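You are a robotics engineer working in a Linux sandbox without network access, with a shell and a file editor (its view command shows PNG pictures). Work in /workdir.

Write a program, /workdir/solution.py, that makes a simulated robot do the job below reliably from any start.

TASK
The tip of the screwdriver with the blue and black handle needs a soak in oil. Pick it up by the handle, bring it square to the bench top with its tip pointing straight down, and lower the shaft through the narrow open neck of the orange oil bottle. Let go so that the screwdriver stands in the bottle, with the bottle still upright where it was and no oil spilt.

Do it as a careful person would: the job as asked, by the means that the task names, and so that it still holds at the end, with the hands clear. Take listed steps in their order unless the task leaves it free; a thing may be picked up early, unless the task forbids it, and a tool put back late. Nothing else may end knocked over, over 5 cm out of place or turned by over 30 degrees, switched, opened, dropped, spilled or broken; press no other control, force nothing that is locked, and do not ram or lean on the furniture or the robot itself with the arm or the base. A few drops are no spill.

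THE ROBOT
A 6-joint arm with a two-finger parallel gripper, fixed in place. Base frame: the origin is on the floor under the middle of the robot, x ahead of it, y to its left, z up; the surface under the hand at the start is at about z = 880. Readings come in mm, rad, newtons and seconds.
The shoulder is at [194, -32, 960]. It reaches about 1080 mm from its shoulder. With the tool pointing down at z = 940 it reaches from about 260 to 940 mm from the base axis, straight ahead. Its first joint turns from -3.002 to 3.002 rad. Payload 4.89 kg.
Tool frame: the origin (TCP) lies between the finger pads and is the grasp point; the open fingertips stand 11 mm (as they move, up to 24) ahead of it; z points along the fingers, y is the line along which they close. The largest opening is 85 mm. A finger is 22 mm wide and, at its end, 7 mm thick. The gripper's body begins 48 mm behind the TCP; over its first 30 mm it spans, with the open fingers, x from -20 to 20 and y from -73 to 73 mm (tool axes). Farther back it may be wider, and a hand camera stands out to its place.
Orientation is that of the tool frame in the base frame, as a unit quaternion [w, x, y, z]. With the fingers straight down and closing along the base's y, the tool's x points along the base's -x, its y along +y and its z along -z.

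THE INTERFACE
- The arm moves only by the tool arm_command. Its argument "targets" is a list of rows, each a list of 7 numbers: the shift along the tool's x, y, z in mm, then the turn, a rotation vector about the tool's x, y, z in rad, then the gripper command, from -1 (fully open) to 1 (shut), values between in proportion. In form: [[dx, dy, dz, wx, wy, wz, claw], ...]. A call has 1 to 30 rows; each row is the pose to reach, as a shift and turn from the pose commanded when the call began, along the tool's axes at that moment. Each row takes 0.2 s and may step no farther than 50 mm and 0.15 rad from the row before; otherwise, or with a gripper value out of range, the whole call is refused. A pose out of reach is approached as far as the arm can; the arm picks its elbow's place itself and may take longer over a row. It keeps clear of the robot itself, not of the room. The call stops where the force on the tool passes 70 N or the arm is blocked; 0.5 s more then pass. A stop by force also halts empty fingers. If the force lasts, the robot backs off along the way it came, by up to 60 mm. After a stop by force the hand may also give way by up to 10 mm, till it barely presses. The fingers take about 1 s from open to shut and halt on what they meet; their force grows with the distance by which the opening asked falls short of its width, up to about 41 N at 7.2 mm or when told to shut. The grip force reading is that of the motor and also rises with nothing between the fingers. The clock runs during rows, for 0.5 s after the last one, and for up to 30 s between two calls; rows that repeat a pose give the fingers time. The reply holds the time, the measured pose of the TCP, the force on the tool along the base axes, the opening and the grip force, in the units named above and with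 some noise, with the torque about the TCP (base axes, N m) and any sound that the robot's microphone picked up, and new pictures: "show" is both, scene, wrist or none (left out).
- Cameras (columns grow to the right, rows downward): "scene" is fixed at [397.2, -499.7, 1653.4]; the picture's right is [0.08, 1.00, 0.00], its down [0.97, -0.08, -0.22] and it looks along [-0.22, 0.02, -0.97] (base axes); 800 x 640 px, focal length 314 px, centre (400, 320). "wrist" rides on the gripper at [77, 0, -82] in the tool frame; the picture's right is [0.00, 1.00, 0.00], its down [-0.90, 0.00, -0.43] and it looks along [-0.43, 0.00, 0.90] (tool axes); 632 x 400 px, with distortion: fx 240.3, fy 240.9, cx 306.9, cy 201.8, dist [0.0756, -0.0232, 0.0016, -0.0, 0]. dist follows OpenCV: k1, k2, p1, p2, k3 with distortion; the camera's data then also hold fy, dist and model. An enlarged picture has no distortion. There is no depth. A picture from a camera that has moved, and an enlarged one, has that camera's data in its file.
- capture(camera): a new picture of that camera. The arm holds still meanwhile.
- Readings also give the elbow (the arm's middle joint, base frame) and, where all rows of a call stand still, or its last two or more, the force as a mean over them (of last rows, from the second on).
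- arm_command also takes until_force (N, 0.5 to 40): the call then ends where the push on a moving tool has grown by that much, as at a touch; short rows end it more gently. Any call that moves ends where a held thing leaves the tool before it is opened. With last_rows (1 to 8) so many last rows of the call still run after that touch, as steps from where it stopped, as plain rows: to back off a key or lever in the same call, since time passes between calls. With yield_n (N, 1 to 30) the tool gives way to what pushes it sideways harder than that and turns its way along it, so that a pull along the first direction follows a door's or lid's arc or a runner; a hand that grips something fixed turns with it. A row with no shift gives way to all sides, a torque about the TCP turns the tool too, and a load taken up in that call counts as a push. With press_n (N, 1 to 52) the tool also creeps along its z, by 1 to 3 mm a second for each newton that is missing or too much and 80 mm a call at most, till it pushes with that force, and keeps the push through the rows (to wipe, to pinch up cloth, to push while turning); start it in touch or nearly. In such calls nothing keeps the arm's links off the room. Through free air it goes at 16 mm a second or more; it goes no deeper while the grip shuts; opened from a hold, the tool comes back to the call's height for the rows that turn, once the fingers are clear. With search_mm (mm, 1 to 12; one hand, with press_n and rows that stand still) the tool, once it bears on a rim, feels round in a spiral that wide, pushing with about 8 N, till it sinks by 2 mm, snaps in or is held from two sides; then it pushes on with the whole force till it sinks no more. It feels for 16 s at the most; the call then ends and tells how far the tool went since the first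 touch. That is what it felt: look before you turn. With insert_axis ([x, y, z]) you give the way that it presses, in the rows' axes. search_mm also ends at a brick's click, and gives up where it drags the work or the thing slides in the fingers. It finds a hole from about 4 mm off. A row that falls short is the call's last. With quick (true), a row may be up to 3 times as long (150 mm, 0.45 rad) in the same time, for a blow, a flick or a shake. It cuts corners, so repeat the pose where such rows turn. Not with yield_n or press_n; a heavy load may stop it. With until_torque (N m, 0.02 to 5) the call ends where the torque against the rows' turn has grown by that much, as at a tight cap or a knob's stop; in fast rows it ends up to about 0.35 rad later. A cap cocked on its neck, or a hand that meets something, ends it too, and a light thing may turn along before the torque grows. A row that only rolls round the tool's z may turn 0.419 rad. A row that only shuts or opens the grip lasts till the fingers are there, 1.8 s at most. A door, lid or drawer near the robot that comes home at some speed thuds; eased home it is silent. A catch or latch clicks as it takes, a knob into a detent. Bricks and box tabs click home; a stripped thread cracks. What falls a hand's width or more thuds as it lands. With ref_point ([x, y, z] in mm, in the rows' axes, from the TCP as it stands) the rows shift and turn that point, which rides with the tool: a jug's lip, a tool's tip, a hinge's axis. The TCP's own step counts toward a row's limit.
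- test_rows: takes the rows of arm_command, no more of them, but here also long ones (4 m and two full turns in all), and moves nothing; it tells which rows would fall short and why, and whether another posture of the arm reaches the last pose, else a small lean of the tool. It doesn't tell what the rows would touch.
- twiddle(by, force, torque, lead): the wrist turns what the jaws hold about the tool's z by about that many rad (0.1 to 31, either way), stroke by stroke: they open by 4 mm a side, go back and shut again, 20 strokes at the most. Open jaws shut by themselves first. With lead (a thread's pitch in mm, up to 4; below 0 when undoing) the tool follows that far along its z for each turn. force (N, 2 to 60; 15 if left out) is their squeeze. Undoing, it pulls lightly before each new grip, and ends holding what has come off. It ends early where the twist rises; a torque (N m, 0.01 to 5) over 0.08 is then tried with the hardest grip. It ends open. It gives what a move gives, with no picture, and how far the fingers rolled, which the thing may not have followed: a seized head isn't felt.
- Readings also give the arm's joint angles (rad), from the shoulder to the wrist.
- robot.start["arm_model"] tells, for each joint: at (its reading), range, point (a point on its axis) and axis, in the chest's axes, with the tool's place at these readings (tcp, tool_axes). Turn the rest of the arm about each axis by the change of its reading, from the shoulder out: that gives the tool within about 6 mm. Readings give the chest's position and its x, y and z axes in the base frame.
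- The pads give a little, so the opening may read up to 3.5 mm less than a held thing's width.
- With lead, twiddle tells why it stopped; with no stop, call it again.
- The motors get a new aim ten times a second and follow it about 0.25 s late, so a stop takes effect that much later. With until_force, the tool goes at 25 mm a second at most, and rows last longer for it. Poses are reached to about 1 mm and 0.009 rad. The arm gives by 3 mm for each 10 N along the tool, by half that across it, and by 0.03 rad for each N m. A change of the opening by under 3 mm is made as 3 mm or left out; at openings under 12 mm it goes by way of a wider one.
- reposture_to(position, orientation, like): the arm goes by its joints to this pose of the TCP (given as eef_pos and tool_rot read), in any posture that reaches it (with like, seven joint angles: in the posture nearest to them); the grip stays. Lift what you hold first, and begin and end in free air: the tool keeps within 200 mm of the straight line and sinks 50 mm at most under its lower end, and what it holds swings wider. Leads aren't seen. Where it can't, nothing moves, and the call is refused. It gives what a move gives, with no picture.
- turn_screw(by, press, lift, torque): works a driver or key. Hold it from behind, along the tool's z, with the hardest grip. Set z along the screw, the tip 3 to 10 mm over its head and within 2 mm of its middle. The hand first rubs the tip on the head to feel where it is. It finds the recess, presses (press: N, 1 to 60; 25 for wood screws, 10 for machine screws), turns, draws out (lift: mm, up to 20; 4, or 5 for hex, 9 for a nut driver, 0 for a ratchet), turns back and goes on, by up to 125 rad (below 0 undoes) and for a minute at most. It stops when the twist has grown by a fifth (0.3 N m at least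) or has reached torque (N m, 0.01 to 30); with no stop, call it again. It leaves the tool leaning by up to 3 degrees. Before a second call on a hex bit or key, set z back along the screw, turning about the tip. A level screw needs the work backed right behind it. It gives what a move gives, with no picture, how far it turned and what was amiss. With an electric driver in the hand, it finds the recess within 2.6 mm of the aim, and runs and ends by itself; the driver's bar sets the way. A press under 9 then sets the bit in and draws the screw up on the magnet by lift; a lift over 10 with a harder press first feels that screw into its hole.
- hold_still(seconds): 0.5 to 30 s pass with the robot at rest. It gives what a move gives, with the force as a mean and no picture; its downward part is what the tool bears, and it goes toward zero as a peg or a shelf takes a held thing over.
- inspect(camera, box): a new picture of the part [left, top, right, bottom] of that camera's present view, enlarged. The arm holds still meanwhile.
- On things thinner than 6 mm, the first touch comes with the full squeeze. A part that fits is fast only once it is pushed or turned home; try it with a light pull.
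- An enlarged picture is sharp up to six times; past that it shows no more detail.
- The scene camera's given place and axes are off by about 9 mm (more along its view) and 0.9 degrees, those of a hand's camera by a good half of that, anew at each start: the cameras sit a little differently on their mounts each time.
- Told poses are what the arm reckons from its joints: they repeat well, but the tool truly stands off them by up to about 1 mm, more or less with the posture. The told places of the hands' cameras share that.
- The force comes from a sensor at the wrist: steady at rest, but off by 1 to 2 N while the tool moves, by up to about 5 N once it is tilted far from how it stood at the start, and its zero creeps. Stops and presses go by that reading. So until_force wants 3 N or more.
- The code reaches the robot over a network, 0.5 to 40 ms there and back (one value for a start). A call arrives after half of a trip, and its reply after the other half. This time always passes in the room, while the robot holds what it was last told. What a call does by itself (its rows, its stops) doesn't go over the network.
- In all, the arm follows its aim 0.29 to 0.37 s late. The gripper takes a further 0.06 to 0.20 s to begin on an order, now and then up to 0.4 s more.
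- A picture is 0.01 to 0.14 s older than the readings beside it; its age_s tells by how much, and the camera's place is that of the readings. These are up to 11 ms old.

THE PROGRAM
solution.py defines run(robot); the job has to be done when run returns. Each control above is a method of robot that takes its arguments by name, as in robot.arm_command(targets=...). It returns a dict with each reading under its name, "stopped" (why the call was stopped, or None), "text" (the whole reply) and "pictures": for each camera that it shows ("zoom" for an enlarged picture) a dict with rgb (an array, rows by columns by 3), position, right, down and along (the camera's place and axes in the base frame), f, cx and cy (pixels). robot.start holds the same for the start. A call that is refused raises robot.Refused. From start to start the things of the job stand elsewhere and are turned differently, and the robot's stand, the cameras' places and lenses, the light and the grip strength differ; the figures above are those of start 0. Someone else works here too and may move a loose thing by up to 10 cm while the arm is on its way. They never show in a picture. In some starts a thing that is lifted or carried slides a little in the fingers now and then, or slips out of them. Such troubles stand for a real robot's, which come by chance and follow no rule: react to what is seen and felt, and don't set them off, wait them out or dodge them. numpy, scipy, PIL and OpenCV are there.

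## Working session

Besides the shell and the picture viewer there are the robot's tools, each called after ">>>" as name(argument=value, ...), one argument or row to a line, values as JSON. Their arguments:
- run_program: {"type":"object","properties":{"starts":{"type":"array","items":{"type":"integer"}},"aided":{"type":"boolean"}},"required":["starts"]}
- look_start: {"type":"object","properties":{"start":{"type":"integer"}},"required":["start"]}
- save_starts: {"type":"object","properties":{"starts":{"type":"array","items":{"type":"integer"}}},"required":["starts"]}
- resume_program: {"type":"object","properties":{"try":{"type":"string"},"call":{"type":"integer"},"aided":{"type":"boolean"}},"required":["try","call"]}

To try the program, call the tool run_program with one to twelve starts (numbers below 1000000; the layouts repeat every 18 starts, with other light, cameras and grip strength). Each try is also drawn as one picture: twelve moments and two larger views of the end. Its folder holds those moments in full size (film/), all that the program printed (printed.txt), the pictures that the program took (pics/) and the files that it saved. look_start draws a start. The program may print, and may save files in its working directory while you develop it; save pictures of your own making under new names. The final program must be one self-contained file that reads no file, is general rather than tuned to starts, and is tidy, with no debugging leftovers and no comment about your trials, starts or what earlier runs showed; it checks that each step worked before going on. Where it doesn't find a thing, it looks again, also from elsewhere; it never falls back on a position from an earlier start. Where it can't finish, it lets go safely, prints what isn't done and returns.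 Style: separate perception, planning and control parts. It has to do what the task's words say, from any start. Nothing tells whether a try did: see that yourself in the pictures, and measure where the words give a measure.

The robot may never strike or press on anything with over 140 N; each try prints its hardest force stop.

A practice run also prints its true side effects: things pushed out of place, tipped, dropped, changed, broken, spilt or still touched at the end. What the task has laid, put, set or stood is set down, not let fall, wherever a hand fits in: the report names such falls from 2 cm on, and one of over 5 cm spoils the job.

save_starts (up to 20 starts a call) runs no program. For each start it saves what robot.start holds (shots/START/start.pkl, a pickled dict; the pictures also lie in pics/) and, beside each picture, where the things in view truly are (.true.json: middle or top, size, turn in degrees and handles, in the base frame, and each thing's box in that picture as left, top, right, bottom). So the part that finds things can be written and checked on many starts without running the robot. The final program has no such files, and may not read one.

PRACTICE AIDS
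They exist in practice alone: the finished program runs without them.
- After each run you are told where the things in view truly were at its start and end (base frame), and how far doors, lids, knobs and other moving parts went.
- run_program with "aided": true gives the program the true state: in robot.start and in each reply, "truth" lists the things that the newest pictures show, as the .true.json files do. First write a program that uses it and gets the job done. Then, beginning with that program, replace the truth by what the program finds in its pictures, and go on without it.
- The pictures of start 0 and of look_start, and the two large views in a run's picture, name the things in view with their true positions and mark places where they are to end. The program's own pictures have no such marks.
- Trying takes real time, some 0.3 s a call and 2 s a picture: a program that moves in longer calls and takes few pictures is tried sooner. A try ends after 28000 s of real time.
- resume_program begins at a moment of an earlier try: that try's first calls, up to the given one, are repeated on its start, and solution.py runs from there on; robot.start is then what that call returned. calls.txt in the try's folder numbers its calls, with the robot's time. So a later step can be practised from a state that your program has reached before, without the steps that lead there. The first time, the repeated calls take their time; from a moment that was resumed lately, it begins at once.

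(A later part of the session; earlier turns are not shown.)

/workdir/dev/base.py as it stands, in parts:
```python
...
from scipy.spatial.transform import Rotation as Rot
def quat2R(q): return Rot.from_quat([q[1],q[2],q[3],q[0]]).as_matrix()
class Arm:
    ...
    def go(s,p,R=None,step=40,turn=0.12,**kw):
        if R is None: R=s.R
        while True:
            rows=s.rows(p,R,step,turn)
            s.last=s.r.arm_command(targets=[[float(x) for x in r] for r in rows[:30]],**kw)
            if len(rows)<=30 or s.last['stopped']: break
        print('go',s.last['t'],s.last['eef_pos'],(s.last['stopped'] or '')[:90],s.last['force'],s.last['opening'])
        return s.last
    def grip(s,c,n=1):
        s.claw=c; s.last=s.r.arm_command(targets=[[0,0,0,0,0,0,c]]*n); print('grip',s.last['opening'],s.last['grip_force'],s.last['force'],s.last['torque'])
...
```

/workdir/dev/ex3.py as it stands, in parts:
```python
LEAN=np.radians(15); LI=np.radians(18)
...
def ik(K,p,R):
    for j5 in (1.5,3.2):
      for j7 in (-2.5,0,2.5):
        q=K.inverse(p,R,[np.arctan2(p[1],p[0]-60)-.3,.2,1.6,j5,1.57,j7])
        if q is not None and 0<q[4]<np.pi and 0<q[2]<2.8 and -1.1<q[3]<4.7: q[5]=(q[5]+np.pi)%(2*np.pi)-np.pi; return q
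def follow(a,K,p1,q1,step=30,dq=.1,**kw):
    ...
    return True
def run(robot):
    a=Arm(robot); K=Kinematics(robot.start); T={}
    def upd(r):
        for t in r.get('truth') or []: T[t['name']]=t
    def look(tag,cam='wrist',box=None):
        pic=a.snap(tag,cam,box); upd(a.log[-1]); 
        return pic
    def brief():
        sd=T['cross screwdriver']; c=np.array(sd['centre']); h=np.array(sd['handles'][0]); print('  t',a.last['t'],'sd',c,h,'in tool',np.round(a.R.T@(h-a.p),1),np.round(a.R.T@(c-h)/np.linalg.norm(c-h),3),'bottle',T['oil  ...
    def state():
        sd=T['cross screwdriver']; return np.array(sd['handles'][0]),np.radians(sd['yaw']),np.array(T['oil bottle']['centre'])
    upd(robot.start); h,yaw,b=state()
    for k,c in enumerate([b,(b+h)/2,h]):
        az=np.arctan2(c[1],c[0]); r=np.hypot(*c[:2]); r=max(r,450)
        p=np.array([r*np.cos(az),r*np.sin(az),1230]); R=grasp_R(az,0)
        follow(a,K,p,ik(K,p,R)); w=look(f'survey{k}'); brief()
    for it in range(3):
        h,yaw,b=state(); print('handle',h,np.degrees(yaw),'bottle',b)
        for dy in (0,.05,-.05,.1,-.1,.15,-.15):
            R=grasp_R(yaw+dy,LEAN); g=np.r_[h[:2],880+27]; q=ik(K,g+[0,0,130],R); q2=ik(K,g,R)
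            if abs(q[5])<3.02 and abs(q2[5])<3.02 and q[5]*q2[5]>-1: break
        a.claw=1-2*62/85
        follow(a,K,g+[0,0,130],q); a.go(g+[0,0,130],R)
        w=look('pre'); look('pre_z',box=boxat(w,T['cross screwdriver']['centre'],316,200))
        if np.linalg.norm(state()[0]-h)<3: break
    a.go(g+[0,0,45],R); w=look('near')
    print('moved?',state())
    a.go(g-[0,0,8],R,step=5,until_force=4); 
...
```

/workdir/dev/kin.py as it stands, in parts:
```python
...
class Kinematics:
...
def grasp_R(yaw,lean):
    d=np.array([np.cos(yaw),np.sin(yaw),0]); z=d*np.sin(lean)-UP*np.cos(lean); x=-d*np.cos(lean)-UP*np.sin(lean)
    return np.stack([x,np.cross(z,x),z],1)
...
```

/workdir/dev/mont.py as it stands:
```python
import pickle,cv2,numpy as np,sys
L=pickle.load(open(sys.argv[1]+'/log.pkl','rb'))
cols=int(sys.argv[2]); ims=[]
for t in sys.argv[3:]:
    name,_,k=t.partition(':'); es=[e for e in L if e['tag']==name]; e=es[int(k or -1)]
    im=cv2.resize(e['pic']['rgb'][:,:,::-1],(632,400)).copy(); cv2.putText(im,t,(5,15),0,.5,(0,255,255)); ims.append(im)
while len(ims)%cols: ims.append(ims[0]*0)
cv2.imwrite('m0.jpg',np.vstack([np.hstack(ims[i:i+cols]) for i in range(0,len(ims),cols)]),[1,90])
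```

>>> run_program(
  starts=[0,1,2,3,4,5,6,7],
  aided=true,
)

```text
start 0: the program ran to its end; ended at 52 s after 56 calls; force stops 0; side effects: none; picture: runs/006_start0/film.png
truly, at the start (base frame, mm): cross screwdriver middle [328.0, -517.0, 895.0], turned 119.0 degrees; oil bottle middle [507.0, -299.0, 927.0], turned 129.0 degrees; safety goggles middle [224.0, -691.0, 917.0], turned -135.0 degrees
truly, at the end (base frame, mm): cross screwdriver middle [508.0, -309.0, 986.0], turned 139.0 degrees; oil bottle middle [507.0, -299.0, 927.0], turned 129.0 degrees; spares bin middle [592.0, -521.0, 942.0], turned -135.0 degrees; nozzle cap middle [651.0, -268.0, 899.0], turned -45.0 degrees; 6 mm hex key middle [600.0, -145.0, 883.0], turned 125.0 degrees; tape measure middle [479.0, -690.0, 913.0], turned -125.0 degrees; 5 mm hex key middle [647.0, -105.0, 883.0], turned 125.0 degrees; oil can middle [804.0, -365.0, 973.0], turned -105.0 degrees; safety goggles middle [224.0, -691.0, 917.0], turned -135.0 degrees; 4 mm hex key middle [695.0, -67.0, 882.0], turned 125.0 degrees
695879  0.51345231  0.61405095]
follow 32.9 [436.1, -390.2, 1167.4] None 33.3 None
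follow 34.7 [460.6, -337.8, 1170.0] None 33.3 None
33.3 [2.5, 3.2, 2.2]
in tool [ 3.3  0.2 10.3] [-0.969 -0.004  0.246] b [ 507. -299.  927.]
go 35.7 [500.1, -305.2, 1158.9]  [2.2, 3.2, 2.8] 33.3
33.3 [2.2, 3.2, 2.8]
in tool [ 2.5  1.  10.5] [-0.968 -0.005  0.251] b [ 507. -299.  927.]
go 36.6 [500.0, -305.6, 1158.1]  [2.3, 3.0, 2.7] 33.3
33.3 [2.3, 3.0, 2.7]
in tool [ 3.3  0.7 10.6] [-0.97  -0.011  0.244] b [ 507. -299.  927.]
go 39.7 [499.5, -306.0, 1112.2]  [2.4, 3.3, 3.0] 33.3
  t 39.7 sd [ 505. -301. 1056.] [ 508. -299. 1112.] in tool [ 3.2  0.2 10.5] [-0.969 -0.005  0.249] bottle [507.0, -299.0, 927.0] 0
go 43.6 [499.8, -306.0, 1050.6]  [2.7, 3.2, 3.1] 33.3
  t 43.6 sd [ 505. -301.  994.] [ 508. -299. 1050.] in tool [ 2.8 -0.1 10.4] [-0.969 -0.005  0.248] bottle [507.0, -299.0, 927.0] 0
go 46.3 [499.8, -305.8, 1043.1] stopped in row 11: the force on the tool changed by as much as was asked; the commanded po [2.5, 3.0, 3.9] 33.3
  t 46.3 sd [ 505. -301.  986.] [ 508. -299. 1043.] in tool [ 3.2  0.  10.2] [-0.968 -0.004  0.249] bottle [507.0, -299.0, 927.0] 0
[2.4, 3.3, 3.6]
grip 40.0 0.0 [2.5, 3.1, 3.7] [-0.47, 0.56, -0.12]
grip 84.8 0.1 [2.3, 3.1, 3.6] [-0.46, 0.52, -0.12]
  t 50.6 sd [ 508. -309.  986.] [ 512. -313. 1042.] in tool [ 0.4 13.4  4.8] [-0.949 -0.098  0.3  ] bottle [507.0, -299.0, 927.0] 0
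go 52.4 [433.7, -361.0, 1071.2]  [2.8, 3.6, 3.4] 84.8
  t 52.4 sd [ 508. -309.  986.] [ 512. -313. 1042.] in tool [-0.  13.5 95.4] [-0.949 -0.105  0.296] bottle [507.0, -299.0, 927.0] 0

start 1: the program ran to its end; ended at 53 s after 56 calls; force stops 0; side effects: none; picture: runs/006_start1/film.png
truly, at the start (base frame, mm): cross screwdriver middle [61.0, -574.0, 895.0], turned 137.0 degrees; oil bottle middle [427.0, -253.0, 927.0], turned 151.0 degrees; vice jaw middle [779.0, 310.0, 950.0], slid to -0.0 (shut 0.0, open 80.0); vice screw bar middle [726.0, 363.0, 926.0], turned to -0.0 degrees (shut 0.0, open 200.0); 4 mm hex key middle [701.0, -73.0, 882.0], turned 125.0 degrees; 5 mm hex key middle [653.0, -111.0, 883.0], turned 125.0 degrees
truly, at the end (base frame, mm): cross screwdriver middle [428.0, -264.0, 985.0], turned 130.0 degrees; oil bottle middle [427.0, -253.0, 927.0], turned 150.0 degrees; nozzle cap middle [651.0, -269.0, 899.0], turned -45.0 degrees; spares bin middle [592.0, -521.0, 942.0], turned -135.0 degrees; 6 mm hex key middle [606.0, -150.0, 883.0], turned 125.0 degrees; safety goggles middle [224.0, -691.0, 917.0], turned -135.0 degrees; 5 mm hex key middle [653.0, -111.0, 883.0], turned 125.0 degrees; tape measure middle [479.0, -691.0, 913.0], turned -125.0 degrees
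truly, parts that move: vice jaw slides from 0 (shut) to 80 (open) mm: -0 at the start, -0 to -0 on the way, -0 at the end; vice screw bar turns from 0 (shut) to 200 (open) degrees: -0 at the start, -0 to -0 on the way, -0 at the end
]
follow 33.1 [343.8, -332.7, 1169.3] None 33.5 None
follow 34.4 [381.2, -291.5, 1169.8] None 33.5 None
33.5 [-2.2, -1.2, -3.3]
in tool [2.4 0.1 9.9] [-0.965  0.004  0.262] b [ 427. -253.  927.]
go 35.6 [418.2, -260.4, 1159.2]  [-2.5, -1.3, -2.9] 33.5
33.5 [-2.5, -1.3, -2.9]
in tool [ 1.9  0.1 10. ] [-0.969 -0.007  0.246] b [ 427. -253.  927.]
go 36.6 [420.1, -259.5, 1158.9]  [-2.5, -1.2, -3.8] 33.5
33.5 [-2.5, -1.2, -3.8]
in tool [ 2.3  0.2 10. ] [-0.962 -0.009  0.272] b [ 427. -253.  927.]
go 39.8 [420.3, -259.8, 1114.1]  [-1.9, -0.5, -3.1] 33.5
  t 39.8 sd [ 426. -255. 1056.] [ 429. -253. 1113.] in tool [ 2.4  0.3 10.8] [-0.967 -0.014  0.253] bottle [427.0, -253.0, 927.0] 0
go 43.7 [420.1, -259.2, 1052.2]  [-2.3, -1.5, -2.4] 33.5
  t 43.7 sd [ 425. -254.  994.] [ 428. -253. 1051.] in tool [2.  0.3 9.9] [-0.965 -0.015  0.262] bottle [427.0, -253.0, 927.0] 0
go 46.5 [420.0, -259.4, 1043.7] stopped in row 11: the force on the tool changed by as much as was asked; the commanded po [-2.1, -1.3, -1.1] 33.5
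  t 46.5 sd [ 425. -255.  986.] [ 428. -253. 1043.] in tool [ 2.5  0.2 10. ] [-0.968 -0.003  0.25 ] bottle [427.0, -253.0, 927.0] 0
[-2.4, -1.3, -1.6]
grip 40.6 0.1 [-2.8, -1.4, -1.6] [0.18, -0.35, -0.17]
grip 85.0 0.1 [-2.4, -1.3, -1.9] [0.21, -0.37, -0.15]
  t 51.2 sd [ 428. -264.  985.] [ 432. -269. 1041.] in tool [-1.6 15.1  3.8] [-0.944 -0.109  0.312] bottle [427.0, -253.0, 927.0] 0
go 53.2 [354.0, -313.9, 1071.3]  [-1.7, -0.8, -2.7] 85.0
  t 53.2 sd [ 428. -264.  985.] [ 432. -269. 1041.] in tool [-1.8 15.8 93.6] [-0.945 -0.116  0.306] bottle [427.0, -253.0, 927.0] 0

start 2: the program ran to its end; ended at 34 s after 30 calls; force stops 0; side effects: screwdriver on the floor; picture: runs/006_start2/film.png
truly, at the start (base frame, mm): cross screwdriver middle [373.0, -224.0, 895.0], turned 132.0 degrees; oil bottle middle [588.0, 69.0, 927.0], turned -72.0 degrees; 6 mm hex key middle [701.0, -3.0, 883.0], turned 125.0 degrees; nozzle cap middle [651.0, -268.0, 899.0], turned -45.0 degrees
truly, at the end (base frame, mm): cross screwdriver middle [279.0, -59.0, 8.0], turned -100.0 degrees; oil bottle middle [588.0, 69.0, 927.0], turned -72.0 degrees; nozzle cap middle [651.0, -268.0, 899.0], turned -45.0 degrees; 6 mm hex key middle [701.0, -3.0, 883.0], turned 125.0 degrees; 5 mm hex key middle [748.0, 36.0, 883.0], turned 125.0 degrees
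truly, parts that move: vice jaw slides from 0 (shut) to 80 (open) mm: -0 at the start, -0 to -0 on the way, -0 at the end; vice screw bar turns from 0 (shut) to 200 (open) degrees: -0 at the start, -0 to -0 on the way, -0 at the end
6.  895.] in tool [ 214.3 -310.3  338.1] [ 0.573  0.82  -0.006] bottle [588.0, 69.0, 927.0] 0
follow 4.2 [499.3, -99.1, 1228.5] None 85.2 None
  t 4.2 sd [ 373. -224.  895.] [ 410. -266.  895.] in tool [  56.8 -184.7  331.2] [0.79  0.613 0.007] bottle [588.0, 69.0, 927.0] 0
follow 6.3 [409.8, -266.6, 1231.2] None 85.2 None
  t 6.3 sd [ 373. -224.  895.] [ 410. -266.  895.] in tool [ -0.7   2.3 336.2] [0.963 0.269 0.001] bottle [588.0, 69.0, 927.0] 0
handle [ 410. -266.  895.] 132.0 bottle [588.  69. 927.]
follow 11.0 [410.3, -266.3, 1116.2] None 62.4 None
follow 14.5 [409.9, -265.5, 1037.1] None 62.4 None
go 15.4 [410.0, -265.5, 1037.1]  [0.2, 0.1, 0.2] 62.4
go 16.7 [409.3, -266.3, 952.1]  [0.4, 0.1, 0.3] 62.4
moved? (array([ 410., -266.,  895.]), np.float64(2.303834612632515), array([588.,  69., 927.]))
go 19.9 [410.0, -266.4, 900.6] stopped in row 11: the force on the tool changed by as much as was asked; the commanded po [0.3, -0.1, 1.3] 62.4
go 20.8 [410.3, -266.2, 905.7]  [0.5, 0.0, -0.5] 62.4
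grip 34.0 42.0 [0.8, -0.1, -0.6] [0.03, 0.13, 0.0]
grip 34.0 41.1 [0.7, -0.3, -0.4] [0.05, 0.12, 0.0]
  t 23.8 sd [ 373. -224.  895.] [ 411. -266.  895.] in tool [ 3.1 -0.7 10.3] [-0.966 -0.045  0.256] bottle [588.0, 69.0, 927.0] 0
go 25.1 [410.2, -266.1, 935.4]  [0.2, -0.2, -1.6] 34.0
  t 25.1 sd [ 372. -224.  926.] [ 410. -265.  925.] in tool [ 1.8 -0.6 10.3] [-0.969 -0.043  0.244] bottle [588.0, 69.0, 927.0] 0
go 27.7 [410.5, -266.3, 1160.3]  [0.0, -0.1, -1.3] 34.0
  t 27.7 sd [ 373. -224. 1150.] [ 411. -266. 1150.] in tool [ 2.8 -0.6  9.9] [-0.964 -0.047  0.261] bottle [588.0, 69.0, 927.0] 0
az 260.0 [ 0.26902845  0.42439315  1.23040355  0.73312489  2.60405665 -0.5775067 ]
follow 31.8 [493.3, -94.1, 1165.1] stopped in row 17: the held thing left the tool; the commanded pose is now the measured one 0.0 None
t: 31.8
eef_pos: [493.3, -94.1, 1165.1]
tool_rot: [-0.117, 0.707, 0.616, -0.327]
force: [1.8, 0.3, -0.1]
torque: [-0.08, 0.14, 0.03]
opening: 0.0
grip_force: 33.6
joint angles: [-0.297, 0.218, 0.0, 1.278, 0.902, 1.986, 1.541]
elbow: [150.0, -19.9, 1375.0]
joints allow a turn about the tool's z of: [1.396, -4.538]
chest position: [0.1, 0.1, 960.1]
chest axes: [[1.0, 0.0001, 0.0], [-0.0001, 1.0, -0.0001], [0.0, 0.0001, 1.0]]
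heard: thud, thud
stopped in row 17: the held thing left the tool; the commanded pose is now the measured one
  t 31.8 sd [279. -59.   8.] [288.  -4.  15.] in tool [445.8 471.3 975.8] [-0.893  0.153  0.424] bottle [588.0, 69.0, 927.0] 0

start 3: the program ran to its end; ended at 50 s after 56 calls; force stops 0; side effects: none; picture: runs/006_start3/film.png
truly, at the start (base frame, mm): cross screwdriver middle [404.0, -162.0, 895.0], turned 100.0 degrees; oil bottle middle [519.0, -310.0, 927.0], turned 134.0 degrees
truly, at the end (base frame, mm): cross screwdriver middle [516.0, -298.0, 986.0], turned -43.0 degrees; oil bottle middle [519.0, -310.0, 927.0], turned 134.0 degrees; 6 mm hex key middle [682.0, -21.0, 883.0], turned 125.0 degrees; spares bin middle [592.0, -521.0, 942.0], turned -135.0 degrees; oil can middle [804.0, -365.0, 973.0], turned -105.0 degrees; 5 mm hex key middle [729.0, 18.0, 883.0], turned 125.0 degrees; left workbench drawer middle [728.0, -60.0, 741.0], slid to 0.0 (shut 0.0, open 385.0)
truly, parts that move: right workbench drawer slides from 0 (shut) to 385 (open) mm: 0 at the start, 0 to 0 on the way, 0 at the end; left workbench drawer slides from 0 (shut) to 385 (open) mm: 0 at the start, 0 to 0 on the way, 0 at the end
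19  2.39415355 -2.78329291]
follow 29.3 [495.7, -247.0, 1168.2] None 33.2 None
follow 30.6 [509.3, -251.2, 1170.1] None 33.2 None
33.2 [0.6, 0.4, -0.4]
in tool [ 3.3  0.2 10.4] [-0.97   0.006  0.244] b [ 519. -310.  927.]
go 31.8 [518.1, -300.9, 1157.9]  [0.8, 0.8, -0.3] 33.2
33.2 [0.8, 0.8, -0.3]
in tool [ 3.5  0.1 10.7] [-0.968  0.01   0.253] b [ 519. -310.  927.]
go 32.8 [518.2, -298.4, 1158.3]  [0.4, 0.9, -0.9] 33.2
33.2 [0.4, 0.9, -0.9]
in tool [ 3.   0.  10.3] [-0.968  0.01   0.253] b [ 519. -310.  927.]
go 36.1 [518.5, -298.3, 1113.6]  [1.1, 1.1, -0.2] 33.2
  t 36.1 sd [ 519. -306. 1057.] [ 520. -309. 1113.] in tool [ 2.8  0.3 10.5] [-0.967  0.003  0.256] bottle [519.0, -310.0, 927.0] 0
go 40.0 [518.7, -298.1, 1051.2]  [1.0, 0.8, 0.3] 33.2
  t 40.0 sd [ 520. -305.  995.] [ 520. -309. 1051.] in tool [ 3.3  0.7 10.5] [-0.969 -0.007  0.246] bottle [519.0, -310.0, 927.0] 0
go 43.1 [518.6, -297.8, 1042.8] stopped in row 12: the force on the tool changed by as much as was asked; the commanded po [0.6, 0.7, 1.1] 33.2
  t 43.1 sd [ 520. -305.  986.] [ 520. -309. 1043.] in tool [ 3.7  0.6 10.6] [-0.969 -0.007  0.246] bottle [519.0, -310.0, 927.0] 0
[1.0, 0.7, 0.9]
grip 40.0 0.1 [0.8, 0.7, 0.8] [0.07, 0.05, -0.13]
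grip 84.8 0.2 [0.6, 0.7, 0.9] [0.08, 0.04, -0.09]
  t 47.8 sd [ 516. -298.  986.] [ 515. -297. 1042.] in tool [-1.2  3.3 -1.2] [-0.943 -0.01   0.333] bottle [519.0, -310.0, 927.0] 0
go 49.7 [503.3, -214.0, 1070.0]  [0.7, 0.5, 0.5] 84.8
  t 49.7 sd [ 516. -298.  986.] [ 515. -297. 1042.] in tool [-1.2  2.8 88.3] [-0.946 -0.013  0.324] bottle [519.0, -310.0, 927.0] 0

start 4: the program ran to its end; ended at 50 s after 56 calls; force stops 0; side effects: none; picture: runs/006_start4/film.png
truly, at the start (base frame, mm): cross screwdriver middle [447.0, -352.0, 895.0], turned -176.0 degrees; oil bottle middle [483.0, -97.0, 927.0], turned -62.0 degrees
truly, at the end (base frame, mm): cross screwdriver middle [489.0, -86.0, 986.0], turned -101.0 degrees; oil bottle middle [483.0, -97.0, 927.0], turned -62.0 degrees; 6 mm hex key middle [654.0, -50.0, 883.0], turned 125.0 degrees; 5 mm hex key middle [701.0, -11.0, 883.0], turned 125.0 degrees; 4 mm hex key middle [749.0, 28.0, 882.0], turned 125.0 degrees; nozzle cap middle [615.0, -304.0, 899.0], turned -45.0 degrees; vice jaw middle [743.0, 275.0, 950.0], slid to -0.0 (shut 0.0, open 80.0); vice screw bar middle [691.0, 328.0, 926.0], turned to -0.0 degrees (shut 0.0, open 200.0); bench grinder wheels middle [938.0, -118.0, 1005.0], turned to 0.0 degrees (shut 0.0, open 180.0)
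truly, parts that move: bench grinder wheels turns from 0 (shut) to 180 (open) degrees: 0 at the start, 0 to 0 on the way, 0 at the end; vice jaw slides from 0 (shut) to 80 (open) mm: -0 at the start, -0 to -0 on the way, -0 at the end; vice screw bar turns from 0 (shut) to 200 (open) degrees: -0 at the start, -0 to -0 on the way, -0 at the end
29004686  1.39777314  0.63809973  2.4721013  -0.42304317]
follow 29.4 [517.3, -143.8, 1167.6] None 33.3 None
follow 31.8 [521.3, -50.7, 1170.1] None 33.3 None
33.3 [0.5, 0.3, -2.4]
in tool [ 5.7  0.4 11.3] [-0.969  0.006  0.248] b [483. -97. 927.]
go 32.9 [491.2, -89.2, 1156.8]  [1.3, 0.5, -1.7] 33.3
33.3 [1.3, 0.5, -1.7]
in tool [ 4.9  0.6 11.1] [-0.965 -0.004  0.261] b [483. -97. 927.]
go 33.8 [491.2, -86.6, 1155.8]  [0.6, 0.2, -1.8] 33.3
33.3 [0.6, 0.2, -1.8]
in tool [ 5.   0.2 11.5] [-0.969  0.008  0.248] b [483. -97. 927.]
go 37.0 [491.8, -87.2, 1110.9]  [0.7, 0.2, -1.7] 33.3
  t 37.0 sd [ 486.  -94. 1056.] [ 484.  -96. 1112.] in tool [ 4.7  0.4 10.8] [-0.966 -0.003  0.26 ] bottle [483.0, -97.0, 927.0] 0
go 40.8 [492.3, -86.6, 1048.5]  [0.9, 0.3, -1.6] 33.3
  t 40.8 sd [486. -93. 994.] [ 484.  -96. 1050.] in tool [ 5.3  0.3 11.5] [-0.969  0.009  0.247] bottle [483.0, -97.0, 927.0] 0
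go 43.4 [492.3, -86.7, 1040.9] stopped in row 10: the force on the tool changed by as much as was asked; the commanded po [0.4, 0.4, -0.7] 33.3
  t 43.4 sd [486. -93. 986.] [ 484.  -96. 1043.] in tool [ 5.8  0.4 11.2] [-0.969  0.009  0.248] bottle [483.0, -97.0, 927.0] 0
[0.6, 0.5, -0.9]
grip 40.3 0.1 [0.9, 0.2, -1.0] [-0.15, 0.19, 0.03]
grip 85.3 0.0 [0.7, 0.6, -1.1] [-0.18, 0.19, 0.08]
  t 47.8 sd [489. -86. 986.] [ 489.  -85. 1042.] in tool [1.3 3.7 0.4] [-0.946 -0.017  0.325] bottle [483.0, -97.0, 927.0] 0
go 49.6 [546.4, -20.6, 1069.0]  [0.3, 0.3, -1.2] 85.3
  t 49.6 sd [489. -86. 986.] [ 489.  -85. 1042.] in tool [ 1.1  2.4 90.4] [-0.946 -0.01   0.324] bottle [483.0, -97.0, 927.0] 0

start 5: the program ran to its end; ended at 55 s after 56 calls; force stops 2, the hardest at 451 N; side effects: pressed on grinder with the arm or base; picture: runs/006_start5/film.png
truly, at the start (base frame, mm): cross screwdriver middle [101.0, -507.0, 895.0], turned 39.0 degrees; oil bottle middle [591.0, -329.0, 927.0], turned -98.0 degrees
truly, at the end (base frame, mm): cross screwdriver middle [96.0, -503.0, 895.0], turned 42.0 degrees; oil bottle middle [591.0, -329.0, 927.0], turned -98.0 degrees; bench grinder plug middle [925.0, -401.0, 1080.0], turned -135.0 degrees; bench grinder wheels middle [974.0, -82.0, 1005.0], turned to 0.0 degrees (shut 0.0, open 180.0); bench grinder cord middle [944.0, -322.0, 919.0]; oil can middle [804.0, -365.0, 973.0], turned -105.0 degrees; bench grinder switch middle [920.0, -29.0, 908.0], turned to -7.0 degrees (shut -7.0, open 7.0); nozzle cap middle [651.0, -268.0, 899.0], turned -45.0 degrees
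truly, parts that move: bench grinder wheels turns from 0 (shut) to 180 (open) degrees: 0 at the start, 0 to 0 on the way, 0 at the end; bench grinder switch turns from -7 (shut) to 7 (open) degrees: -7 at the start, -7 to -7 on the way, -7 at the end
2.4, -293.6, 1169.3] None 0.0 None
follow 33.9 [590.4, -268.9, 1170.1] None 0.0 None
0.0 [0.6, -2.8, 0.8]
in tool [-180.4  535.   344.5] [-0.204 -0.742 -0.639] b [ 591. -329.  927.]
go 36.7 [910.0, -181.6, 1254.2]  [0.5, -2.5, 0.5] 0.0
0.0 [0.5, -2.5, 0.5]
in tool [-230.6  859.7  445.6] [-0.206 -0.746 -0.633] b [ 591. -329.  927.]
go 37.6 [911.0, -181.4, 1253.9]  [0.6, -2.6, 0.7] 0.0
0.0 [0.6, -2.6, 0.7]
in tool [-230.1  861.4  444.4] [-0.206 -0.746 -0.633] b [ 591. -329.  927.]
go 40.8 [911.1, -181.6, 1209.3]  [0.5, -2.7, 0.6] 0.0
  t 40.8 sd [  96. -503.  895.] [  54. -541.  895.] in tool [-184.5  858.3  438.1] [-0.211 -0.742 -0.637] bottle [591.0, -329.0, 927.0] 0
go 44.6 [911.2, -181.8, 1147.4]  [0.7, -2.7, 0.6] 0.0
  t 44.6 sd [  96. -503.  895.] [  54. -541.  895.] in tool [-132.8  856.4  420. ] [-0.204 -0.742 -0.639] bottle [591.0, -329.0, 927.0] 0
go 50.5 [911.2, -181.8, 1122.1]  [0.4, -2.8, 0.6] 0.0
  t 50.5 sd [  96. -503.  895.] [  54. -541.  895.] in tool [-108.8  856.5  412.2] [-0.204 -0.742 -0.639] bottle [591.0, -329.0, 927.0] 0
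[0.2, -2.6, 0.7]
grip 29.2 0.0 [-2.1, -2.9, 2.5] [0.29, -0.03, 0.23]
grip 54.0 0.0 [9.9, -37.5, 13.6] [0.23, 0.55, 1.4]
  t 53.9 sd [  96. -503.  895.] [  54. -541.  895.] in tool [ 80.9 940.  319.2] [-0.33  -0.726 -0.603] bottle [591.0, -329.0, 927.0] 0
go 54.7 [889.7, -236.8, 1253.4] stopped in row 1: the force on the tool passed its limit at 451 N (the readings are from a [39.0, -17.3, -15.1] 62.5
  t 54.7 sd [  96. -503.  895.] [  54. -541.  895.] in tool [ -8.1 915.7 284.4] [-0.42  -0.74  -0.525] bottle [591.0, -329.0, 927.0] 0

start 6: the program ran to its end; ended at 54 s after 56 calls; force stops 0; side effects: none; picture: runs/006_start6/film.png
truly, at the start (base frame, mm): cross screwdriver middle [398.0, -235.0, 895.0], turned -146.0 degrees; oil bottle middle [718.0, -118.0, 927.0], turned -36.0 degrees; nozzle cap middle [615.0, -233.0, 899.0], turned -45.0 degrees; 6 mm hex key middle [682.0, 49.0, 883.0], turned 125.0 degrees; oil can middle [769.0, -330.0, 973.0], turned -105.0 degrees; 5 mm hex key middle [729.0, 88.0, 883.0], turned 125.0 degrees; bench grinder plug middle [890.0, -366.0, 1080.0], turned -135.0 degrees; bench grinder wheels middle [938.0, -47.0, 1005.0], turned to 0.0 degrees (shut 0.0, open 180.0)
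truly, at the end (base frame, mm): cross screwdriver middle [403.0, -239.0, 895.0], turned -143.0 degrees; oil bottle middle [718.0, -118.0, 927.0], turned -36.0 degrees; bench grinder wheels middle [938.0, -47.0, 1005.0], turned to 0.0 degrees (shut 0.0, open 180.0); bench grinder switch middle [885.0, 6.0, 908.0], turned to -7.0 degrees (shut -7.0, open 7.0); 4 mm hex key middle [777.0, 127.0, 882.0], turned 125.0 degrees; 5 mm hex key middle [729.0, 88.0, 883.0], turned 125.0 degrees; bench grinder plug middle [890.0, -366.0, 1080.0], turned -135.0 degrees; 6 mm hex key middle [682.0, 49.0, 883.0], turned 125.0 degrees; bench grinder cord middle [909.0, -287.0, 919.0]
truly, parts that move: bench grinder wheels turns from 0 (shut) to 180 (open) degrees: 0 at the start, 0 to 0 on the way, 0 at the end; bench grinder switch turns from -7 (shut) to 7 (open) degrees: -7 at the start, -7 to -7 on the way, -7 at the end
0.5 [633.7, -147.5, 1169.7] None 0.0 None
follow 31.8 [661.7, -139.0, 1170.3] None 0.0 None
0.0 [0.3, -0.4, 1.8]
in tool [-330.9  -10.4 -127.3] [-0.296  0.298 -0.908] b [ 718. -118.  927.]
go 35.1 [1053.5, 49.2, 1282.0]  [0.7, -0.3, 2.2] 0.0
0.0 [0.7, -0.3, 2.2]
in tool [-568.7   28.8 -506.7] [-0.292  0.289 -0.912] b [ 718. -118.  927.]
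go 36.2 [1078.5, 61.0, 1288.4]  [0.7, -0.2, 2.1] 0.0
0.0 [0.7, -0.2, 2.1]
in tool [-583.9   33.2 -530.1] [-0.293  0.292 -0.911] b [ 718. -118.  927.]
go 39.4 [1078.6, 60.9, 1243.3]  [0.6, 0.1, 1.9] 0.0
  t 39.4 sd [ 403. -239.  895.] [ 448. -205.  895.] in tool [-539.3   32.6 -545.7] [-0.29   0.291 -0.912] bottle [718.0, -118.0, 927.0] 0
go 43.3 [1078.3, 61.1, 1181.5]  [0.9, -0.3, 2.4] 0.0
  t 43.3 sd [ 403. -239.  895.] [ 448. -205.  895.] in tool [-486.5   40.6 -558.4] [-0.299  0.301 -0.905] bottle [718.0, -118.0, 927.0] 0
go 46.8 [1075.6, 63.1, 1185.9] stopped in row 15: the arm was blocked (forearm on something outside); the commanded pose  [0.9, -0.4, 2.4] 0.0
  t 46.8 sd [ 403. -239.  895.] [ 448. -205.  895.] in tool [-478.2   32.  -566.3] [-0.283  0.29  -0.914] bottle [718.0, -118.0, 927.0] 0
[0.8, -0.5, 2.1]
grip 40.2 0.0 [0.9, -0.3, 2.0] [-0.04, 0.32, 0.06]
grip 85.0 0.0 [1.1, -0.3, 1.9] [-0.05, 0.32, 0.06]
  t 52.0 sd [ 403. -239.  895.] [ 448. -205.  895.] in tool [-478.4   32.3 -566.1] [-0.284  0.292 -0.913] bottle [718.0, -118.0, 927.0] 0
go 53.9 [994.8, 33.4, 1214.0]  [0.2, -0.1, 2.0] 85.0
  t 53.9 sd [ 403. -239.  895.] [ 448. -205.  895.] in tool [-485.    40.2 -469.8] [-0.29   0.298 -0.91 ] bottle [718.0, -118.0, 927.0] 0

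start 7: the program ran to its end; ended at 47 s after 55 calls; force stops 0; side effects: none; picture: runs/006_start7/film.png
truly, at the start (base frame, mm): cross screwdriver middle [371.0, -433.0, 895.0], turned -1.0 degrees; oil bottle middle [330.0, -245.0, 927.0], turned 121.0 degrees; safety goggles middle [224.0, -691.0, 917.0], turned -135.0 degrees
truly, at the end (base frame, mm): cross screwdriver middle [320.0, -253.0, 985.0], turned 36.0 degrees; oil bottle middle [330.0, -245.0, 927.0], turned 121.0 degrees; safety goggles middle [224.0, -691.0, 917.0], turned -135.0 degrees; spares bin middle [592.0, -521.0, 942.0], turned -135.0 degrees; nozzle cap middle [651.0, -268.0, 899.0], turned -45.0 degrees
042291]
follow 27.2 [285.2, -290.5, 1169.0] None 32.4 None
follow 28.1 [284.0, -283.8, 1170.4] None 32.4 None
32.4 [-2.2, -0.4, -2.4]
in tool [ 2.4 -0.2 11.8] [-0.971  0.005  0.239] b [ 330. -245.  927.]
go 29.3 [322.3, -250.0, 1158.6]  [-2.1, 0.2, -2.2] 32.4
32.4 [-2.1, 0.2, -2.2]
in tool [ 2.9  0.2 10.8] [-0.968 -0.009  0.253] b [ 330. -245.  927.]
go 30.3 [322.9, -252.1, 1158.3]  [-2.3, 0.4, -2.1] 32.4
32.4 [-2.3, 0.4, -2.1]
in tool [ 2.3  0.4 11.4] [-0.967 -0.013  0.253] b [ 330. -245.  927.]
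go 33.5 [322.9, -252.5, 1113.8]  [-2.1, 0.3, -1.8] 32.4
  t 33.5 sd [ 329. -247. 1056.] [ 331. -245. 1113.] in tool [ 2.7 -0.5 10.7] [-0.965  0.003  0.262] bottle [330.0, -245.0, 927.0] 0
go 37.4 [323.1, -252.3, 1052.3]  [-1.9, 0.6, -2.1] 32.0
  t 37.4 sd [ 329. -247.  995.] [ 332. -245. 1051.] in tool [ 2.3  0.  11.3] [-0.969 -0.009  0.248] bottle [330.0, -245.0, 927.0] 0
go 40.1 [323.0, -252.5, 1043.7] stopped in row 11: the force on the tool changed by as much as was asked; the commanded po [-2.2, 0.5, -0.4] 31.6
  t 40.1 sd [ 329. -247.  986.] [ 332. -245. 1043.] in tool [ 3.  -0.  11.4] [-0.968 -0.009  0.249] bottle [330.0, -245.0, 927.0] 0
[-2.1, 0.4, -1.2]
grip 40.0 0.0 [-2.1, 0.5, -1.3] [0.11, -0.18, -0.17]
grip 84.8 0.0 [-2.4, 0.5, -1.2] [0.11, -0.2, -0.18]
  t 44.8 sd [ 320. -253.  985.] [ 316. -256. 1041.] in tool [-4.9 -1.8 -6.4] [-0.919  0.002  0.395] bottle [330.0, -245.0, 927.0] 0
go 46.8 [257.9, -307.7, 1071.3]  [-1.9, 0.6, -1.5] 84.8
  t 46.8 sd [ 320. -253.  985.] [ 316. -256. 1041.] in tool [-4.6 -2.5 83.3] [-0.919  0.002  0.395] bottle [330.0, -245.0, 927.0] 0
```

```bash
cd /workdir; for s in 5 6; do echo == $s; sed -n '7,22p' runs/006_start$s/printed.txt | cut -c1-170; done; python3 dev/mont.py runs/006_start5 3 near down closed lift lift2 carry:0
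```

```text
== 5
handle [  57. -542.  895.] 39.0 bottle [ 591. -329.  927.]
follow 13.2 [56.9, -543.3, 1062.3] None 62.5 None
follow 14.6 [56.7, -541.8, 1037.2] None 62.5 None
go 15.5 [56.9, -541.7, 1037.4]  [-0.3, 0.7, 0.6] 62.5
go 16.8 [57.1, -543.0, 951.2]  [-0.2, 0.6, 0.2] 62.5
moved? (array([  57., -542.,  895.]), np.float64(0.6806784082777885), array([ 591., -329.,  927.]))
go 19.9 [56.9, -541.9, 900.5] stopped in row 11: the force on the tool changed by as much as was asked; the commanded po [0.0, 0.2, 1.3] 62.5
go 20.7 [56.9, -541.7, 905.7]  [-0.3, 0.3, 0.5] 62.5
grip 33.7 32.3 [0.0, 0.1, 0.9] [-0.06, 0.02, 0.0]
grip 33.7 32.0 [0.0, 0.2, 0.8] [-0.06, 0.01, 0.0]
  t 23.4 sd [ 101. -507.  895.] [  57. -542.  895.] in tool [ 3.  -0.4 10.3] [-0.965 -0.007  0.262] bottle [591.0, -329.0, 927.0] 0
go 25.0 [57.3, -541.4, 936.2] stopped in row 3: the held thing left the tool; the commanded pose is now the measured one [0.4, 0.3, 0.1] 0.0
  t 25.0 sd [  96. -503.  895.] [  54. -541.  895.] in tool [12.9  2.4 39.2] [-0.965  0.055  0.258] bottle [591.0, -329.0, 927.0] 0
go 27.4 [57.0, -541.1, 1160.1]  [0.2, 0.6, 0.3] 0.0
  t 27.4 sd [  96. -503.  895.] [  54. -541.  895.] in tool [ 70.5   2.7 255.6] [-0.965  0.055  0.257] bottle [591.0, -329.0, 927.0] 0
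az 270.0 [-0.435319    0.31210226  1.82089237  3.04774649  2.61119741 -2.55550367]
== 6
handle [ 445. -204.  895.] -146.0 bottle [ 718. -118.  927.]
follow 10.0 [444.1, -204.8, 1069.2] None 62.4 None
follow 11.4 [444.9, -203.7, 1037.6] None 62.4 None
go 12.3 [445.8, -204.2, 1036.4]  [-0.5, 0.3, 0.7] 62.4
go 13.6 [444.6, -203.5, 952.4]  [-0.6, 0.9, 0.2] 62.4
moved? (array([ 445., -204.,  895.]), np.float64(-2.548180707911721), array([ 718., -118.,  927.]))
go 16.7 [445.8, -204.0, 900.7] stopped in row 11: the force on the tool changed by as much as was asked; the commanded po [-0.7, 1.0, 1.1] 62.4
go 17.5 [445.5, -204.0, 905.9]  [-0.5, 0.6, -0.3] 62.4
grip 33.5 35.9 [-0.8, 0.6, 0.1] [-0.09, -0.07, 0.02]
grip 33.5 35.1 [-0.4, 0.7, 0.0] [-0.08, -0.02, 0.01]
  t 20.2 sd [ 398. -235.  895.] [ 445. -204.  895.] in tool [ 2.5 -0.3 10.6] [-0.964 -0.013  0.264] bottle [718.0, -118.0, 927.0] 0
go 22.2 [446.4, -204.9, 936.6] stopped in row 4: the held thing left the tool; the commanded pose is now the measured one [-0.7, 0.6, -0.4] 0.0
  t 22.2 sd [ 402. -239.  895.] [ 447. -205.  896.] in tool [10.7  0.4 39.2] [-0.961  0.06   0.27 ] bottle [718.0, -118.0, 927.0] 0
go 24.7 [445.8, -203.8, 1160.4]  [-0.8, 0.9, -0.4] 0.0
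  t 24.7 sd [ 403. -239.  895.] [ 448. -205.  895.] in tool [ 70.7   1.7 255.8] [-0.964  0.049  0.262] bottle [718.0, -118.0, 927.0] 0
az 20.0 [-0.70083735  0.20949111  1.97093082  3.17326203  0.60100846  2.64798179]
```

View /workdir/m0.jpg

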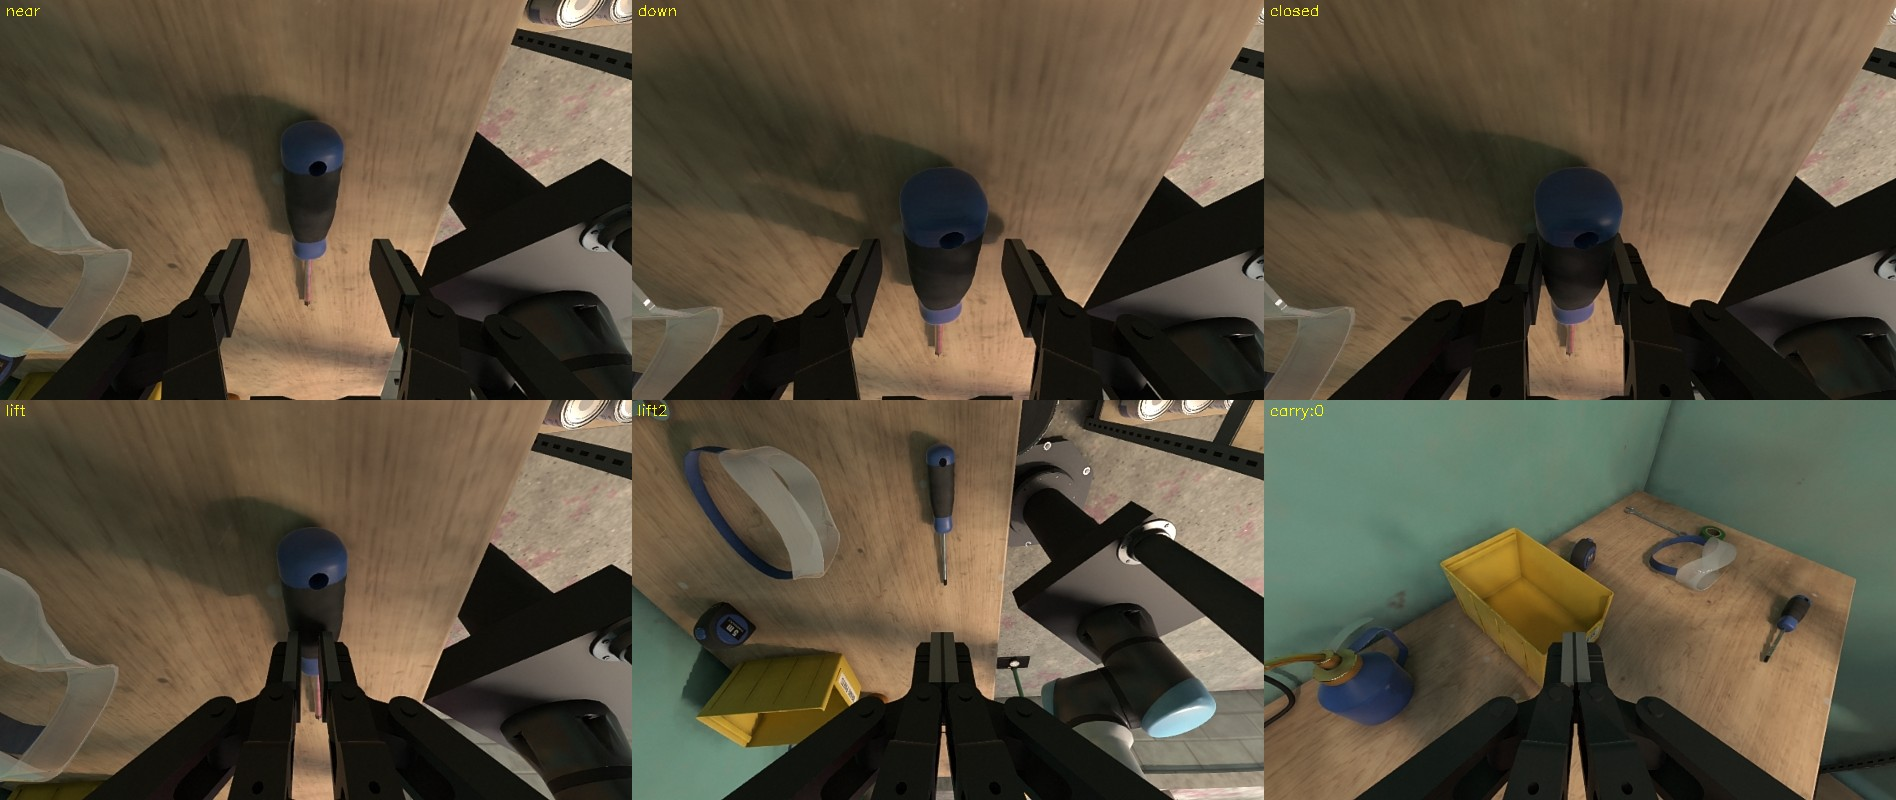

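```bash
cd /workdir; python3 - <<'E'
b=open('dev/base.py').read()
if 'LOGF' not in b:
    b=b.replace("def quat2R","LOGF=open('notes.txt','w')\ndef print(*a): LOGF.write(' '.join(map(str,a))+'\\n'); LOGF.flush()\ndef quat2R",1)
    open('dev/base.py','w').write(b)
src=open('dev/ex3.py').read()
head=src[:src.index('def run(robot)')]
open('dev/ex5.py','w').write(head+'''
def run(robot):
    a=Arm(robot); K=Kinematics(robot.start); T={t['name']:t for t in robot.start['truth']}
    def brief(tag):
        r=robot.capture(camera='wrist')
        for t in r['truth']: T[t['name']]=t
        sd=T['cross screwdriver']; c=np.array(sd['centre']); h=np.array(sd['handles'][0]); print('  ',tag,a.last['t'],h,sd['tilt'],'in tool',np.round(a.R.T@(h-a.p),1),np.round(a.R.T@(c-h)/np.linalg.norm(c-h),3),a.last['opening'])
    for rep in range(3):
        sd=T['cross screwdriver']; h=np.array(sd['handles'][0]); yaw=np.radians(sd['yaw'])
        R=grasp_R(yaw,LEAN); g=np.r_[h[:2],906]; a.claw=1-2*62/85
        q=ik(K,g+[0,0,80],R); q[5]=np.clip(q[5],-3.02,3.02)
        follow(a,K,g+[0,0,80],q); a.go(g+[0,0,80],R); a.go(g,R,step=10); a.go(g,R); a.grip(1,1); a.grip(1,2); brief('closed')
        a.go(g+[0,0,30],R,step=10); brief('lift')
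        if a.last['opening']<20: a.claw=-.45; a.go(g+[0,0,80],R); brief('lost'); continue
        for k in range(3):
            a.last=robot.arm_command(targets=[[0,(20,0)[i%2],(-20,0)[i%2],0,0,0,1] for i in range(16)]); brief('shake')
            if a.last['opening']<20: break
        if a.last['opening']>20: a.go(g+[0,0,1],R,step=5)
        a.grip(-.45,2); a.go(g+[0,0,80],R); brief('down')
''')
E
cat dev/base.py dev/kin.py dev/ex5.py > solution.py
```

```text
(no output)
```

>>> run_program(
  starts=[5,6,2],
  aided=true,
)

```text
start 5: the program ran to its end; ended at 60 s after 47 calls; force stops 0; side effects: none; picture: runs/007_start5/film.png
truly, at the start (base frame, mm): cross screwdriver middle [101.0, -507.0, 895.0], turned 39.0 degrees; oil bottle middle [591.0, -329.0, 927.0], turned -98.0 degrees
truly, at the end (base frame, mm): cross screwdriver middle [95.0, -506.0, 895.0], turned 31.0 degrees; oil bottle middle [591.0, -329.0, 927.0], turned -98.0 degrees; safety goggles middle [224.0, -691.0, 917.0], turned -135.0 degrees

start 6: the program ran to its end; ended at 63 s after 50 calls; force stops 0; side effects: none; picture: runs/007_start6/film.png
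truly, at the start (base frame, mm): cross screwdriver middle [398.0, -235.0, 895.0], turned -146.0 degrees; oil bottle middle [718.0, -118.0, 927.0], turned -36.0 degrees; nozzle cap middle [615.0, -233.0, 899.0], turned -45.0 degrees; 6 mm hex key middle [682.0, 49.0, 883.0], turned 125.0 degrees; oil can middle [769.0, -330.0, 973.0], turned -105.0 degrees; 5 mm hex key middle [729.0, 88.0, 883.0], turned 125.0 degrees; bench grinder plug middle [890.0, -366.0, 1080.0], turned -135.0 degrees; bench grinder wheels middle [938.0, -47.0, 1005.0], turned to 0.0 degrees (shut 0.0, open 180.0)
truly, at the end (base frame, mm): cross screwdriver middle [409.0, -241.0, 895.0], turned -147.0 degrees; oil bottle middle [718.0, -118.0, 927.0], turned -36.0 degrees; nozzle cap middle [615.0, -233.0, 899.0], turned -45.0 degrees; spares bin middle [557.0, -486.0, 942.0], turned -135.0 degrees; oil can middle [769.0, -330.0, 973.0], turned -105.0 degrees
truly, parts that move: bench grinder wheels turns from 0 (shut) to 180 (open) degrees: 0 at the start, 0 to 0 on the way, 0 at the end

start 2: the program ran to its end; ended at 85 s after 58 calls; force stops 0; side effects: none; picture: runs/007_start2/film.png
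truly, at the start (base frame, mm): cross screwdriver middle [373.0, -224.0, 895.0], turned 132.0 degrees; oil bottle middle [588.0, 69.0, 927.0], turned -72.0 degrees; 6 mm hex key middle [701.0, -3.0, 883.0], turned 125.0 degrees; nozzle cap middle [651.0, -268.0, 899.0], turned -45.0 degrees
truly, at the end (base frame, mm): cross screwdriver middle [371.0, -225.0, 895.0], turned 131.0 degrees; oil bottle middle [588.0, 69.0, 927.0], turned -72.0 degrees; nozzle cap middle [651.0, -268.0, 899.0], turned -45.0 degrees; spares bin middle [592.0, -521.0, 942.0], turned -135.0 degrees; oil can middle [804.0, -365.0, 973.0], turned -105.0 degrees; tape measure middle [479.0, -690.0, 913.0], turned -125.0 degrees
```

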